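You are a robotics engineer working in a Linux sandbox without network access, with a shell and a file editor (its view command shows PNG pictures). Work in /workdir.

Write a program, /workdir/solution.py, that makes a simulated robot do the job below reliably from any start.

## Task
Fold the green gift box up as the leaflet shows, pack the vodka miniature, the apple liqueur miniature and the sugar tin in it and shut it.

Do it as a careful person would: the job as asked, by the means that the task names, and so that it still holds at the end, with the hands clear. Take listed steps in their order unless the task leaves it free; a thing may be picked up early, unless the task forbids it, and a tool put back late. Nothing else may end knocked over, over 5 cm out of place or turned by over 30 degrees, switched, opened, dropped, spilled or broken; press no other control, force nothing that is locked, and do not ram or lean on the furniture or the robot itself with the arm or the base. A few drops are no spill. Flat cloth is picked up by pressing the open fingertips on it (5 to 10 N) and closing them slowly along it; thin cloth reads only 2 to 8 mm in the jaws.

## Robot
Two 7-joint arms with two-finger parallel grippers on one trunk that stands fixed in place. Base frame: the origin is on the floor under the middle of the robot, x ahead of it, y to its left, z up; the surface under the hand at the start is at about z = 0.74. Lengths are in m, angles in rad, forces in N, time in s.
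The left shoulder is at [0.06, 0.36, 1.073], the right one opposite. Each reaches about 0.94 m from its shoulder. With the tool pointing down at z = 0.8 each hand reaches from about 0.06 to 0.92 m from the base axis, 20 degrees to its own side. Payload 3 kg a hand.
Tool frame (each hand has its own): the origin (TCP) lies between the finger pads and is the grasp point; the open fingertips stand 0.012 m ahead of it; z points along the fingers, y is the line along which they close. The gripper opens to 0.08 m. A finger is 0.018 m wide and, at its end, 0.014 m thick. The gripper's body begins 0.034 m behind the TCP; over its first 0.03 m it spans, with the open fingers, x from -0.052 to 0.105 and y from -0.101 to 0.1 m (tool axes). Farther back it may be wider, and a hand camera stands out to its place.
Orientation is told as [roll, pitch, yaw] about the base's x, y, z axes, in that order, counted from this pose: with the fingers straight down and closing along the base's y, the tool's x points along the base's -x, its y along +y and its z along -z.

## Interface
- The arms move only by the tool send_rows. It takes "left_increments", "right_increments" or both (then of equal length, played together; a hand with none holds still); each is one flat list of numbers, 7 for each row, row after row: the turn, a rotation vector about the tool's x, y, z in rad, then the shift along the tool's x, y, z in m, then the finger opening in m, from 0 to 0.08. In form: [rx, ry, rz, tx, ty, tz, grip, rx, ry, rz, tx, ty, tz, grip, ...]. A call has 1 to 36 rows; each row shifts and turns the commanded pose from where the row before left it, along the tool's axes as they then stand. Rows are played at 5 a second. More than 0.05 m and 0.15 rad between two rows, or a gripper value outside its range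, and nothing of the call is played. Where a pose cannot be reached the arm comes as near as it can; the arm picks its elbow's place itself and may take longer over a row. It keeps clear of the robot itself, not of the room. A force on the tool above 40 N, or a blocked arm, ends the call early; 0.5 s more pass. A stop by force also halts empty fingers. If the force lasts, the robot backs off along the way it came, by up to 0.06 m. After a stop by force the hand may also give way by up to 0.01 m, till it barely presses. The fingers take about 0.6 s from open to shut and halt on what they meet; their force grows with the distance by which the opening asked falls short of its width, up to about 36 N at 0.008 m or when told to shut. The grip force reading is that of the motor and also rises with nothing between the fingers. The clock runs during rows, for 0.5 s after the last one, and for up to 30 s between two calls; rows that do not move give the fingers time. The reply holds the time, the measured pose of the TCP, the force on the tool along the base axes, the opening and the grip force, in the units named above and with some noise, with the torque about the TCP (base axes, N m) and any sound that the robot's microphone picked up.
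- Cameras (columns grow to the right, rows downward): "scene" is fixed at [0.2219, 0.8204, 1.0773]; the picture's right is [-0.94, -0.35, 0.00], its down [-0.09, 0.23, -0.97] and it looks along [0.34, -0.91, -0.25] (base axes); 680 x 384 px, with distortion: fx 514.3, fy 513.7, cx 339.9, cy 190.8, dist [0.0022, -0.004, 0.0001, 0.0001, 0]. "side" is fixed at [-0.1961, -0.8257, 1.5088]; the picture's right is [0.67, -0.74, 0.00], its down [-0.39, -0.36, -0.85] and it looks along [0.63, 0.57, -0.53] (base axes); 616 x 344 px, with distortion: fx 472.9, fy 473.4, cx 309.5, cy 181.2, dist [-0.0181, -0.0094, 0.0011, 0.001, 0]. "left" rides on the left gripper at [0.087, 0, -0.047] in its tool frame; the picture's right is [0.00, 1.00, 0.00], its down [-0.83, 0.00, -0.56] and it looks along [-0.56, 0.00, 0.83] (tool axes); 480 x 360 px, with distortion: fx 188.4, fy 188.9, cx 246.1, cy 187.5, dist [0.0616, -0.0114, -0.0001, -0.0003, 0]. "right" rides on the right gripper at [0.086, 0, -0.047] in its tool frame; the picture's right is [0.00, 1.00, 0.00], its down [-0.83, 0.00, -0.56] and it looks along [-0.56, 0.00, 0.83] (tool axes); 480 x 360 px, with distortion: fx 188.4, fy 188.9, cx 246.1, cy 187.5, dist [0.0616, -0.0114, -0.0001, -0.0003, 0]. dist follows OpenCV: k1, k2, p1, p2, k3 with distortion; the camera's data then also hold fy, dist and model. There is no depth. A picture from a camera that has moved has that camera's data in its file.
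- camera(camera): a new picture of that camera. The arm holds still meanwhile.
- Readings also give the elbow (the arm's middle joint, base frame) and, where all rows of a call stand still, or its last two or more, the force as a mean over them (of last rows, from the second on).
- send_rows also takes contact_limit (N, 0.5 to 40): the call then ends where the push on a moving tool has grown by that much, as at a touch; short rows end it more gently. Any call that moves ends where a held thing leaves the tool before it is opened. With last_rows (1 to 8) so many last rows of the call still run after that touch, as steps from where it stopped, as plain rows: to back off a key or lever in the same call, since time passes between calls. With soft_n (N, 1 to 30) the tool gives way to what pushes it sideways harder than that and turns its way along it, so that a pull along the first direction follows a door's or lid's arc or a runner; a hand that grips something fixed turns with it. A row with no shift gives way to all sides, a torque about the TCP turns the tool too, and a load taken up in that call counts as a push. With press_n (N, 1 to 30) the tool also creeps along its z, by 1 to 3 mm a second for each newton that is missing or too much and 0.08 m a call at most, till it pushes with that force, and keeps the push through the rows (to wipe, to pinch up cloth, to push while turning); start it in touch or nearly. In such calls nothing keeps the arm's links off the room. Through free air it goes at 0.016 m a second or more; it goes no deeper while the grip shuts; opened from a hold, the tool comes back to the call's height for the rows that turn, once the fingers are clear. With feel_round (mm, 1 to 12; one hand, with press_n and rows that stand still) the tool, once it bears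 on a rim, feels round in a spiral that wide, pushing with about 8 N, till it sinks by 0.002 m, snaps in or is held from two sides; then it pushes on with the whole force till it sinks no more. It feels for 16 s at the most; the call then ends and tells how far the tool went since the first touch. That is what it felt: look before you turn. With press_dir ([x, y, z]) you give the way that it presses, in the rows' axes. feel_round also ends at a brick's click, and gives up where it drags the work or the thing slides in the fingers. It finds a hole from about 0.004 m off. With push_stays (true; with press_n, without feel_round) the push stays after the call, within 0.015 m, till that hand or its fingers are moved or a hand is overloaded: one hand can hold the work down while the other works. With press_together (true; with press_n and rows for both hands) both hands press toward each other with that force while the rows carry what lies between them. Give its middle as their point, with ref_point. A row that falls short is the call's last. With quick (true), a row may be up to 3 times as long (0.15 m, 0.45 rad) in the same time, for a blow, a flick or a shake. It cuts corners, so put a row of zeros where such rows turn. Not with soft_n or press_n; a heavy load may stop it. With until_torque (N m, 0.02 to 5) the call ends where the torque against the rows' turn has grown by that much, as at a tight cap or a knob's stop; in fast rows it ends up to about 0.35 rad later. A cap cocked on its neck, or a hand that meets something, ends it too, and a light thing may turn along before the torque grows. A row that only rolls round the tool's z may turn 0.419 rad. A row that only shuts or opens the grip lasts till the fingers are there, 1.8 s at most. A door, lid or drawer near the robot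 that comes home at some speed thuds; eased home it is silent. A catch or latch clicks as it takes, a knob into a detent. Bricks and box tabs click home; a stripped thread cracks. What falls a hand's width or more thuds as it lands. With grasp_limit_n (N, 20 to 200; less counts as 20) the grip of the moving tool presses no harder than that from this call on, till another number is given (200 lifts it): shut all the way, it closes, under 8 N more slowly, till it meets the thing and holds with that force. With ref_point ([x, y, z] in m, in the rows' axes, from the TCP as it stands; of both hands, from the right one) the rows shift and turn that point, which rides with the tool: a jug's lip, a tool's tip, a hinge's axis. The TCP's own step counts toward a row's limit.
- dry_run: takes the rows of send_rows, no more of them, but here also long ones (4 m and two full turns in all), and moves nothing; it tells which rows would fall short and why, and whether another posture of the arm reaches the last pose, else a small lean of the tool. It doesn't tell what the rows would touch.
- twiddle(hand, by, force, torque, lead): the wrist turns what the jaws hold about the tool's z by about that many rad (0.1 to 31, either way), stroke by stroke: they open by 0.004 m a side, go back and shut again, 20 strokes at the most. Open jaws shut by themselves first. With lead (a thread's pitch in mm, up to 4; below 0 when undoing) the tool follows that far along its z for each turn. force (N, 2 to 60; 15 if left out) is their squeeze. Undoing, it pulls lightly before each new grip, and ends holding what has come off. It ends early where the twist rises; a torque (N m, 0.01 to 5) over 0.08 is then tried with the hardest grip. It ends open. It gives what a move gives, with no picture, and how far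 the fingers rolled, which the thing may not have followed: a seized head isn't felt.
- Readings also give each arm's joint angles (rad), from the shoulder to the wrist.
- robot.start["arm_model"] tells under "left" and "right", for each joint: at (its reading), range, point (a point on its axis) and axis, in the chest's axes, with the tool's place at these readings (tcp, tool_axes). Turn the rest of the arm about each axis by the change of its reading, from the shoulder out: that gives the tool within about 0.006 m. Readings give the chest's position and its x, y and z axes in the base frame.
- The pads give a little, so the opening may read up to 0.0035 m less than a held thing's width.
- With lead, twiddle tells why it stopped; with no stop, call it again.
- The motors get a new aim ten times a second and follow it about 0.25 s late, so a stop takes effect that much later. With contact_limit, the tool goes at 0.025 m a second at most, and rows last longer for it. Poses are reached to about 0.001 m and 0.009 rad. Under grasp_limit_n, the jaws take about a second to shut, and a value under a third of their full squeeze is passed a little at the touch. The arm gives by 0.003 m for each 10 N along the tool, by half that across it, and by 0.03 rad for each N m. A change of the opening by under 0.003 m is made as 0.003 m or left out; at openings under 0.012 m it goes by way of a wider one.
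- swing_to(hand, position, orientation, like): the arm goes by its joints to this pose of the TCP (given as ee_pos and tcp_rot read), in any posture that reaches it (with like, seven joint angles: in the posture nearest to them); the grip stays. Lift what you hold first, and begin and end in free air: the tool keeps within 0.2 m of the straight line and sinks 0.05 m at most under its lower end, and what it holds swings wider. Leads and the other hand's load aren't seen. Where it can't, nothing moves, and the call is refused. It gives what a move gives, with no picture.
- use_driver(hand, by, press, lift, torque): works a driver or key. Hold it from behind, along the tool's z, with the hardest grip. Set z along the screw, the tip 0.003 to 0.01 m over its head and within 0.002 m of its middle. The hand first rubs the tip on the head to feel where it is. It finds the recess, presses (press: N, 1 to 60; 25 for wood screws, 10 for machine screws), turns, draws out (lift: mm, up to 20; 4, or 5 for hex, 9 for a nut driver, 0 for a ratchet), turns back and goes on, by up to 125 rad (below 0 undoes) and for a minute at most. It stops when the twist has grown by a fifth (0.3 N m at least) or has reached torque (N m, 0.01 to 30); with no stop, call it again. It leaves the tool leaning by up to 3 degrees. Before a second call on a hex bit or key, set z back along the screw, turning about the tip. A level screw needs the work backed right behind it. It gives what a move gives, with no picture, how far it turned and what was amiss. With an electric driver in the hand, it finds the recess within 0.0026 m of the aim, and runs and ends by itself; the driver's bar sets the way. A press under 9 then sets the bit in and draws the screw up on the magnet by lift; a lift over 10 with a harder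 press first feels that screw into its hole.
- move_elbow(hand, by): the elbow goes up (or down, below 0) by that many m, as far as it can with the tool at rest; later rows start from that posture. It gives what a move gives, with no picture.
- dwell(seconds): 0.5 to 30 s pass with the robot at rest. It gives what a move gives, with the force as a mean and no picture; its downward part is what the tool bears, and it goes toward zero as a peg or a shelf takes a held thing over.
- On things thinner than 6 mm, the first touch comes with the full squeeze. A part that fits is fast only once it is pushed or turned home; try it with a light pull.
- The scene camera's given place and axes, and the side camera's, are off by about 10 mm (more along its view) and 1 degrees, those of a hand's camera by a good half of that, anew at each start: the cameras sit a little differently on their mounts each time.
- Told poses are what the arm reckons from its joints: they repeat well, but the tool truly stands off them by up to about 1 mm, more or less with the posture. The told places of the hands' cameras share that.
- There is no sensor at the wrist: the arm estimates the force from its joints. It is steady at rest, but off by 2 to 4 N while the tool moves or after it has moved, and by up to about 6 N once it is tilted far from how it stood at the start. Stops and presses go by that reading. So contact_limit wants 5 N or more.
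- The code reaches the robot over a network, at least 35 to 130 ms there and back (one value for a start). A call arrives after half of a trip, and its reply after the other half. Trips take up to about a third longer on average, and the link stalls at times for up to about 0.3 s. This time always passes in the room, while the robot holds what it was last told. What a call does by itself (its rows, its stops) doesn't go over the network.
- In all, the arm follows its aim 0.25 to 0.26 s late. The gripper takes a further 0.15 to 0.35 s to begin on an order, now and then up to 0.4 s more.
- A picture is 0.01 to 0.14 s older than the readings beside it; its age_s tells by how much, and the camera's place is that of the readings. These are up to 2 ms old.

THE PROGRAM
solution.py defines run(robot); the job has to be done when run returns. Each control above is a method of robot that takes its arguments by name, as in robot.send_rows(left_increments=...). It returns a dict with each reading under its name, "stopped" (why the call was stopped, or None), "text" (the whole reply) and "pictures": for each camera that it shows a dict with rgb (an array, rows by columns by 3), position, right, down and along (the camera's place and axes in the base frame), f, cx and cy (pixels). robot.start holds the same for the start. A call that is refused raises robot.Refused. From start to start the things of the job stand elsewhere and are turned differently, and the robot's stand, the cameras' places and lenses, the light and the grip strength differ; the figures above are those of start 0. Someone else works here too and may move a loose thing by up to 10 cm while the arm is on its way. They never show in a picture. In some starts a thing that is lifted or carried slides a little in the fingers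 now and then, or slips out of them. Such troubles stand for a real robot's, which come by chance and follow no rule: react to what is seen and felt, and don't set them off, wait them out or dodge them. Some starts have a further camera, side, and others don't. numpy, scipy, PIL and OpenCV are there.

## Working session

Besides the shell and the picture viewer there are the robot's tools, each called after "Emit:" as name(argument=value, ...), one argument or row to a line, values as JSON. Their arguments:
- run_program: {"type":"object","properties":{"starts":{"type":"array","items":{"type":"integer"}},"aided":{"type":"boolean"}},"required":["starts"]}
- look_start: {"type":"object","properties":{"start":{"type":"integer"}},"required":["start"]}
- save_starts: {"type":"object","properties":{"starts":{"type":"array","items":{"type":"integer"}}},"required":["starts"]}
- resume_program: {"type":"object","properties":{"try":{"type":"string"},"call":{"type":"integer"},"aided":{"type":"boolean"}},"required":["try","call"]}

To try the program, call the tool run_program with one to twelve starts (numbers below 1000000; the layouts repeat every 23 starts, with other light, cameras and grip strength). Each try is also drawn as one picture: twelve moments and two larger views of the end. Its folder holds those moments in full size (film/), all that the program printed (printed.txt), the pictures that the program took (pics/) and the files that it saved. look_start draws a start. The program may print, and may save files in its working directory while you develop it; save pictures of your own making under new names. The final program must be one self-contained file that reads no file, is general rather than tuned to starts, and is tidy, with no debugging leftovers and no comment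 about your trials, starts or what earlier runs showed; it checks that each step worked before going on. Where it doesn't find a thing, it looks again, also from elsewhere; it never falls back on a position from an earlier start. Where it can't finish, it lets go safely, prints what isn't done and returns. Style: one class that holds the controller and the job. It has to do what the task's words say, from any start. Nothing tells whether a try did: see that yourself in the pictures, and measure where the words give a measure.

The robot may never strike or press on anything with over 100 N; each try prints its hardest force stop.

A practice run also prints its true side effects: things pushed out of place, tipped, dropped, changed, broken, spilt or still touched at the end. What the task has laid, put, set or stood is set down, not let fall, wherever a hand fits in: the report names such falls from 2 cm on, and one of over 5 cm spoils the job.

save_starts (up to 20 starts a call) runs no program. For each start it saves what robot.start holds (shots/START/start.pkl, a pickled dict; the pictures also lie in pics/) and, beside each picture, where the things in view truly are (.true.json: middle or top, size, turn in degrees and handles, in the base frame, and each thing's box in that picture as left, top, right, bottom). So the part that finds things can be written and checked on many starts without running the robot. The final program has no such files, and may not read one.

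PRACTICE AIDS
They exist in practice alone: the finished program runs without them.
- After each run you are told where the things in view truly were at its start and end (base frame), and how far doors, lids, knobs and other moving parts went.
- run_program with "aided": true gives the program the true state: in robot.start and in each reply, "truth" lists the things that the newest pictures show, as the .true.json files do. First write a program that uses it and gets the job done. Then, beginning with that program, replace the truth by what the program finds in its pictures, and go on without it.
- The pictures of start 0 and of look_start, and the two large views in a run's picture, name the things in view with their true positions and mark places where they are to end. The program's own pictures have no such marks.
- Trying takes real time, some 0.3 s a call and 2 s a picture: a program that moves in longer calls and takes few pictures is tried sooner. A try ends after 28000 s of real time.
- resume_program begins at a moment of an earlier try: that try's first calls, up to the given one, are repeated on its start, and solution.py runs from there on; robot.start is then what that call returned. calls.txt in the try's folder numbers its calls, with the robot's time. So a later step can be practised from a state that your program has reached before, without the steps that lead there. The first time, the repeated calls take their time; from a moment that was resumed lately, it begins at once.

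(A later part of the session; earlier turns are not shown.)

```bash
cd /workdir; wc -l dev/main.py dev/vis.py dev/wrap.py; ls runs | tail -20
```

```text
  789 dev/main.py
  594 dev/vis.py
   81 dev/wrap.py
 1464 total
065_start20
066_start20
067_start20
068_start20
069_start0
069_start10
069_start11
069_start20
069_start21
069_start22
069_start3
069_start5
070_start1
070_start11
070_start17
070_start2
070_start21
070_start4
070_start6
070_start7
```

```bash
cd /workdir; sed -n 1,420p dev/main.py
```

```text
# ---------------------------------------------------------------------- hand poses in the box's frame

def watching(side):
    return pose((side * 225, -10, 170), outward(side, 18))


def corner(side, x, y, z):
    """The shut fingers, leaning outward, with the inner edge of their tips at this place."""
    return pose((side * x, y, z), outward(side, 25), (-9, 0, 12))


def front_grip(side, x, z=51.5):
    return pose((side * x, -61.6, z), outward(side))


def front_edge(side, x, angle, radius, below):
    """Jaws 44 mm apart, with the back of one fingertip this far below the front wall's middle plane."""
    c, s = polar(angle)
    return pose((side * x, -61.6 - radius * c - below * s, 1.5 + radius * s - below * c), outward(side), (0, -side * 36, 12))


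def ear_grip(wall, ear, lean, out=0.0):
    grip = pose((-100, 97.6, 43.5), rx(-lean) @ ALONG, (0, 0, out))
    return hinge((0, 61.6, 1.5), rx(wall)) @ hinge((-100, 0, 1.5), ry(ear - 90)) @ grip


def on_inner_wall(wall, top, along):
    """A point on the outside of the inner wall, with the outer wall and both top creases at these angles."""
    inner = polar(wall + 2 * top)
    return (103.4, 1.5) + 62.9 * polar(wall) + 6.8 * polar(wall + top) + along * inner + 1.5 * np.array([inner[1], -inner[0]])


KEPT = 0.6  # the share of a fold that a crease keeps once it has been held for some seconds
LOOKOUTS = ((420, 230, 380, 14), (470, 190, 340, 0), (560, 320, 340, 20), (440, 420, 340, 25))


def rows_between(A, B):
    return max(apart(A, B) / 45, np.linalg.norm(twist(A, B)) / 0.135)


class Trouble(Exception):
    pass


class GiftBox:
    def __init__(self, robot):
        self.robot = robot
        self.state = dict(robot.start)
        self.aim = {h: self.measured(h) for h in HANDS}
        self.jaws = {h: 80.0 for h in HANDS}
        self.holding = {}
        self.clicks = 0
        self.shape, self.loose = {}, []
        self.table = self.leaflet = None
        self.whites, self.gifts = {}, {}

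    @property
    def box(self):
        return on_table(*(self.shape[k] for k in PLACE))

    # ------------------------------------------------------------------ control

    def call(self, control, **args):
        try:
            reply = getattr(self.robot, control)(**args)
        except self.robot.Refused as refusal:
            raise Trouble(str(refusal))
        self.state.update(reply)
        self.clicks += reply.get('text', '').count('click')
        return reply

    def measured(self, hand):
        axes = Rotation.from_euler('xyz', self.state[hand + '_tcp_rot']).as_matrix() @ DOWN
        return pose(np.array(self.state[hand + '_ee_pos']) * 1e3, axes)

    def width(self, hand):
        return self.state[hand + '_grip_width'] * 1e3

    def local(self, hand):
        return inverse(self.box) @ self.aim[hand]

    def play(self, ways, jaws=None, speed=200.0):
        """Takes the hands through their poses (base frame) together, easing in and out."""
        count = max(len(way) for way in ways.values())
        ways = {h: [self.aim[h]] + way + way[-1:] * (count - len(way)) for h, way in ways.items()}
        widths = {h: np.broadcast_to((jaws or {}).get(h, self.jaws[h]), count) for h in ways}
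        length = [max(rows_between(w[i], w[i + 1]) for w in ways.values()) for i in range(count)]
        rows = []
        for i in range(count):
            before, after, marks = sum(length[:i]), sum(length[i + 1:]), [0.0]
            while len(marks) == 1 or marks[-1] < length[i] - 1e-9:
                starting = np.sqrt(0.44 * (before + marks[-1])) + 0.16
                ending = max(np.sqrt(0.44 * (length[i] - marks[-1] + after)) - 0.22, 0.06)
                marks.append(marks[-1] + min(speed / 225, 1.0, starting, ending))
            rows += [{h: (eased(h, blend(w[i], w[i + 1], m / marks[-1])), widths[h][i]) for h, w in ways.items()} for m in marks[1:]]
        while rows:
            rows = rows[self.send(rows[:36]):]

    def send(self, rows):
        """Plays one call's rows and returns how many of them are done. A row on the way may fall short, the last one hardly."""
        args = {h + '_increments': [] for h in rows[0]}
        for row in rows:
            for h, (T, width) in row.items():
                T = blend(self.aim[h], T, 1.1 / max(rows_between(self.aim[h], T), 1.1))
                step = self.aim[h][:3, :3].T @ (T[:3, 3] - self.aim[h][:3, 3])
                args[h + '_increments'] += [float(v) for v in (*twist(self.aim[h], T), *step / 1e3, width / 1e3)]
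                self.aim[h], self.jaws[h] = T, width
        reply = self.call('send_rows', **args)
        why, short = reply['stopped'], re.search(r'out of reach.*?row (\d+)', reply['text'])
        if why or short:
            self.aim = {h: self.measured(h) for h in HANDS}
        if why:
            brushed = re.search(r'row (\d+) \((\w+) hand\).*left the tool', why)
            if not brushed or brushed[2] in self.holding:
                raise Trouble(why)
            return max(int(brushed[1]) - 1, 1)
        if short and int(short[1]) < len(rows):
            return int(short[1])
        if any(apart(self.measured(h), T) > 15 for h, (T, _) in rows[-1].items()):
            raise Trouble('a pose was out of reach')
        return len(rows)

    def move(self, hand, *way, jaws=None, speed=200.0):
        """Takes one hand through poses given in the box's frame."""
        self.play({hand: [self.box @ T for T in way] or [self.aim[hand]]}, {} if jaws is None else {hand: jaws}, speed)

    def swing(self, hand, T):
        """Goes to a pose in free air. The elbow turns away from the other arm, or up if the hand is to lie flat."""
        T = eased(hand, T)
        rpy = Rotation.from_matrix(T[:3, :3] @ DOWN).as_euler('xyz').tolist()
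        elbow_out = [-0.8, 1.1, 1.15, 2.3, -1.35, 0.65, 0.9 + (rpy[2] if hand == 'left' else -rpy[2])]
        like = elbow_out if T[2, 2] < -0.6 else [0, 0, 0, 2.3, 0, 0.65, 0]
        try:
            why = self.call('swing_to', hand=hand, position=(T[:3, 3] / 1e3).tolist(), orientation=rpy, like=like)['stopped']
        except Trouble:
            return self.play({hand: [T]})
        if why:
            raise Trouble(why)
        self.aim[hand] = T

    def fly(self, hand, T):
        """Rises above everything on the table and swings to a pose up there."""
        if self.aim[hand][2, 3] < TABLE + 260:
            self.play({hand: [raised(self.aim[hand], TABLE + 330)]})
        self.swing(hand, raised(T, TABLE + 330))

    def come_in(self, side, T, jaws=None):
        """Steps aside from the box, turns the hand there and comes back from that side to a pose in free air."""
        hand, here, aside = hand_of(side), self.local(hand_of(side)), (side * 290, np.clip(T[1, 3], -10, 80))
        self.move(hand, raised(here, 150), pose((side * 290, np.clip(here[1, 3], -10, 80), max(here[2, 3], 170)), here[:3, :3]))
        self.swing(hand, self.box @ pose((*aside, max(T[2, 3], 170)), T[:3, :3]))
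        self.move(hand, raised(T, 150), T, jaws=jaws)

    def pinch(self, hand, name, thickness=3.0):
        self.move(hand, jaws=0)
        self.holding[hand] = name
        if abs(self.width(hand) - thickness) > 1.5 + thickness / 10:
            raise Trouble(f'the {name} is not between the fingers')

    def let_go(self, hand, width=30.0, rise=0.0):
        self.holding.pop(hand, None)
        self.play({hand: [self.aim[hand]]}, {hand: width})
        if rise:
            self.play({hand: [shift(z=rise) @ self.aim[hand]]})

    def wait(self, seconds):
        why = self.call('dwell', seconds=float(seconds))['stopped']
        if why:
            raise Trouble(why)

    def back_off(self):
        """Lets go of everything and draws both hands out of the work."""
        self.aim = {h: self.measured(h) for h in HANDS}
        for hand in HANDS[::-1]:
            with suppress(Trouble):
                if self.width(hand) > self.jaws[hand] + 1 or hand in self.holding:
                    self.let_go(hand, min(self.width(hand) + 20, 80))
                if self.aim[hand][2, 3] < TABLE + 260:
                    out = self.aim[hand] @ shift(z=-60)
                    self.play({hand: [out, raised(out, TABLE + 150)]}, speed=120)

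    # ------------------------------------------------------------------ looking

    def views(self, *hands):
        pictures = {h: self.call('camera', camera=h)['pictures'][h] for h in hands or HANDS}
        return [make_view(h, picture, {g: (self.measured(g), self.width(g)) for g in HANDS}) for h, picture in pictures.items()]

    def overview(self, x, y, z, lean):
        for side in sorted(SIDES, key=lambda side: -side * self.aim[hand_of(side)][1, 3]):
            self.fly(hand_of(side), pose((x, -side * y, TABLE + z), ry(lean) @ DOWN))
        if min(self.jaws.values()) < 80:
            self.play({h: [self.aim[h]] for h in HANDS}, dict.fromkeys(HANDS, 80))
        return self.views()

    def look(self, *changed, views=None):
        """Brings the box's place and creases up to date. Returns how far the box has moved."""
        self.loose += [name for name in changed if name not in self.loose]
        result, before = track(views or self.views(), self.shape, self.loose, changed), self.box
        if result.share < 0.4:
            raise Trouble('the box is not clearly seen')
        self.shape = result.shape
        return apart(before, self.box, 100)

    def angle(self, name):
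        return self.shape.get(name, 0.0)

    def panel(self, name, **angles):
        """A panel's pose in the box's frame, with some creases at other angles than they have now."""
        return panel_poses({**self.shape, **angles})[name]

    def hover(self, poses, jaws=None):
        """Brings the hands to poses near the box, and follows it if it is no longer where it was."""
        for _ in range(3):
            self.play({h: [self.box @ T] for h, T in poses.items()}, jaws)
            if self.look() < 12:
                return
        raise Trouble('the box does not stay in its place')

    def watch(self, *changed):
        for side in SIDES:
            if hand_of(side) not in self.holding:
                self.come_in(side, shift(z=110 if side > 0 and 'lid' in changed else 0) @ watching(side), jaws=80)
        self.look(*changed)

    def spot(self, name, views, z=0.0):
        found = find_gift(GIFTS[name], views, self.shape, self.table, self.whites, z)
        if found is not None:
            self.gifts[name] = found
        return found is not None

    def seek(self, name):
        if not any(self.spot(name, self.overview(*lookout)) for lookout in LOOKOUTS):
            raise Trouble(f'the {name} is nowhere to be seen')

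    def survey(self):
        """Finds everything on the table, and calibrates both hand cameras on the flat blank."""
        views = self.overview(*LOOKOUTS[0]) + self.overview(*LOOKOUTS[1])
        shape = search_box(views, {})
        hub = (placed(shape)[0] @ HUB)[:3, 3]
        for x, y, z, yaw, lean in ((-70, 150, 150, 0, 0), (0, 190, 130, 90, 15), (0, 110, 70, 90, 0)):
            self.play({hand_of(side): [pose(hub + (x, -side * y, z), rz(side * yaw) @ ry(-lean) @ DOWN)] for side in SIDES})
            views += self.views()
        mounts = {key: 6 if i < 3 else 0.7 for keys in MOUNTS.values() for i, key in enumerate(keys)}
        self.shape, share, _ = fit(views, shape, dict(x=30, y=30, yaw=5, **mounts), (16, 12, 8, 5, 3, 2, 2))
        if share < 0.65:
            raise Trouble('the blank is not clearly seen')
        self.table = find_table(views[:2], self.shape)
        self.whites = {view['name']: table_colour(view, self.shape, self.table) for view in views[:2]}
        self.leaflet = find_leaflet(views[:4], self.shape, self.whites)
        for name in GIFTS:
            if not self.spot(name, views[:4]):
                self.seek(name)

    # ------------------------------------------------------------------ laying the blank out

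    def hub(self):
        return np.array([*(self.box @ HUB)[:2, 3], self.shape['yaw']])

    def drag_to(self, goal):
        """Slides and turns the flat blank under one fingertip corner of each hand."""
        def fingers(place, z):
            return {hand_of(side): on_table(*place) @ pose((side * 100, 0, z), outward(side, 4) @ rx(4), (9, 14, 12)) for side in SIDES}

        for _ in range(12):
            start = self.hub()
            to_go = np.r_[goal[:2] - start[:2], wrap(goal[2] - start[2])]
            if np.linalg.norm(to_go[:2]) < 7 and abs(to_go[2]) < 2.5:
                return
            stroke = to_go / max(np.ceil(abs(to_go[2]) / 36), 1)
            first = np.r_[start[:2], -90 - stroke[2] / 2]
            for hand, T in fingers(first, 90).items():
                if self.aim[hand][2, 3] > TABLE + 150:
                    self.fly(hand, T)
            self.play({h: [shift(z=60) @ T, T] for h, T in fingers(first, 8).items()}, dict.fromkeys(HANDS, 0))
            self.play({h: [T] for h, T in fingers(first, -1).items()}, speed=15)
            self.play({h: [fingers(first + s * stroke, -1)[h] for s in steps(0.2, 1, 0.2)] for h in HANDS}, speed=80)
            self.play({h: [shift(z=20) @ self.aim[h], T] for h, T in fingers((*(first + stroke)[:2], -90), 90).items()})
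            x, y, _ = moved(on_table(*start + stroke), -HUB[:3, 3])
            self.shape.update(x=x, y=y, yaw=wrap(start[2] + stroke[2]))
            self.look()
        raise Trouble('the blank does not follow the fingers')

    def lay_out(self):
        route, in_the_way = plan_route(self.hub(), self.table, self.leaflet, self.gifts)
        swept = np.concatenate([moved(on_table(*place) @ inverse(HUB), at_height(RIM_POINT[::4], 0)) for place in along_route(route)])
        for name in in_the_way:
            self.seek(name)
            self.put_aside(name, swept, 95)
        if in_the_way:
            self.look(views=self.overview(*LOOKOUTS[0]))
        for place in route[1:]:
            self.drag_to(place)

    # ------------------------------------------------------------------ folding

    def crease(self, name, least, wanted, overbend, bent_along=()):
        """Overbends a crease, further each time, until it stays at `least` degrees or more."""
        target = wanted / KEPT
        for _ in range(4):
            if self.angle(name) >= least:
                return
            overbend(min(target, 166))
            self.shape[name] = wanted
            self.look(name, *bent_along)
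            if self.angle(name) > least - 12:
                target += (wanted - self.angle(name)) / KEPT
        if self.angle(name) < least - 3:
            raise Trouble(f'the {name} does not stay folded')

    def pry_front(self):
        """Pushes the front wall's edge up by friction, with a fingertip of the other hand behind the blank as a stop."""
        def stop(y, z):
            return pose((-side * 130, y, z), rx(-1.6) @ outward(-side), (0, side * 39, 12))

        side = -1 if self.shape['y'] > 70 and self.shape['x'] > 445 else 1
        hand, holder = hand_of(side), hand_of(-side)
        x = next(x for x in range(-70, 300, 5) if np.linalg.norm((moved(self.box, (side * x, -268, 0)) - SHOULDERS[holder])[:2]) > 125)
        edge = partial(front_edge, side, x, below=0.5)
        self.hover({holder: stop(125, 70), hand: shift(x=side * 70, z=55) @ edge(0, 70)}, {holder: 78, hand: 44})
        self.play({holder: [self.box @ stop(125, 8)], hand: [self.box @ shift(z=z) @ edge(0, 70) for z in (40, 4)]})
        self.move(holder, stop(124.5, 2), stop(121.8, 0.6), stop(121.8, -3.5), speed=10)
        self.move(hand, edge(0, 66), edge(0, 58.5), speed=10)
        self.move(hand, *[edge(a, 58.5) for a in steps(3, 62, 4)], speed=20)
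        self.wait(4)
        self.move(hand, edge(35, 95))
        self.stand_back()

    def overbend_front(self, target):
        def press(z):
            return pose((-50, 140, z), outward(-1, 4) @ rx(-3), (9, -54, 12))

        def behind(angle):
            if angle >= 90:
                return shift(y=1.6) @ front_edge(1, 40, angle, 50, 1.5)
            return shift(y=1.6, z=-np.interp(angle, (40, 90), (11, 12.7))) @ front_edge(1, 40, angle, 62.7, 1.5)

        ready = front_edge(1, 40, 0, 70, -4.5)
        self.play({'left': [self.box @ press(z) for z in (90, 8)], 'right': [self.box @ shift(z=z) @ ready for z in (100, 10)]}, {'left': 80, 'right': 44})
        self.move('left', press(-4), speed=15)
        self.move('right', ready, *[behind(a) for a in steps(15, target + 4, 7)], speed=60)
        self.wait(10)
        self.move('right', *[behind(a) for a in steps(target - 5, 70, 12)], speed=120)
        self.stand_back()

    def stand_back(self):
        self.play({hand_of(side): [raised(self.aim[hand_of(side)], TABLE + 110), self.box @ watching(side)] for side in SIDES})

    def raise_front(self):
        self.watch('front')
        if self.angle('front') < 12:
            self.pry_front()
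            self.look('front')
            if self.angle('front') < 12:
                raise Trouble('the front wall did not come up')
        self.crease('front', 86.5, 91, self.overbend_front, [hand + ' front ear' for hand in HANDS])

    def hold_front(self, side, x=25.0):
        hand = hand_of(side)
        self.move(hand, front_grip(side, 225, 160))
        self.hover({hand: front_grip(side, x, 125)}, {hand: 40})
        self.move(hand, front_grip(side, x))
        self.pinch(hand, 'front wall')
        self.shape['front'] = 90

    def leave_front(self, side):
        self.let_go(hand_of(side))
        self.move(hand_of(side), shift(z=80) @ self.local(hand_of(side)), front_grip(side, 225, 160), watching(side), jaws=[30, 80, 80])

    def get_under(self, side, edge, y, lift):
        """Tips the blank up by its front wall and puts the other hand's fingertips under a panel's edge."""
        hand, holder = hand_of(side), hand_of(-side)
        rest = self.local(holder)
        self.play({hand: [self.box @ corner(side, edge + 25, y, 110)], holder: [self.box @ shift(z=lift) @ rest]}, {hand: 0})
        self.move(hand, corner(side, edge + 12, y, 22), corner(side, edge - 8.5, y, 22), speed=120)
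        self.move(holder, rest, speed=80)

    def overbend_back_ear(self, side, target):
        def at(angle):
            x, z = (100, 1.5) + 46 * polar(angle - 2)
            return corner(side, x, 88, z)

        hand, start = hand_of(side), self.angle(hand_of(side) + ' back ear')
        if start < 50:
            self.get_under(side, 157.5, 88, 80)
        else:
            self.move(hand, corner(side, 170, 88, 100), corner(side, 170, 88, 25), jaws=0)
        self.move(hand, *[at(a) for a in steps(30, target, 12)], speed=90)
        self.wait(7)
        self.move(hand, *[at(a) for a in steps(135, 65, 18)], corner(side, 140, 88, 100), watching(side))

    def overbend_front_ear(self, side, target):
        def at(angle, z=42.0):
            c, s = polar(angle)
            x, y = (100, -62.3) + np.interp(angle, (90, 140), (34, 46)) * polar(angle) + (1.5 + 14 * abs(c)) * np.array([s, -c])
            return corner(side, x, y, z)

        hand = hand_of(side)
        self.move(hand, at(-50, 100), at(-50), jaws=0)
        self.move(hand, *[at(a) for a in steps(-40, target, 12)], speed=90)
        self.wait(7)
        self.move(hand, *[at(a) for a in steps(135, 65, 18)], at(65, 100), watching(side))

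    def fold_ears(self, side):
        hand = hand_of(side)
        self.watch(hand + ' back ear', hand + ' front ear')
        self.hold_front(-side)
        self.look()
        self.crease(hand + ' back ear', 82, 88, partial(self.overbend_back_ear, side))
        self.crease(hand + ' front ear', 82, 88, partial(self.overbend_front_ear, side))
        if side > 0:
            self.start_side(side)
        self.leave_front(-side)

    def start_side(self, side):
        """Bends a side far enough for a finger to get behind it."""
        def at(angle):
            x, z = (103.4, 1.5) + 112 * polar(angle)
            return corner(side, x, -5, z)
```

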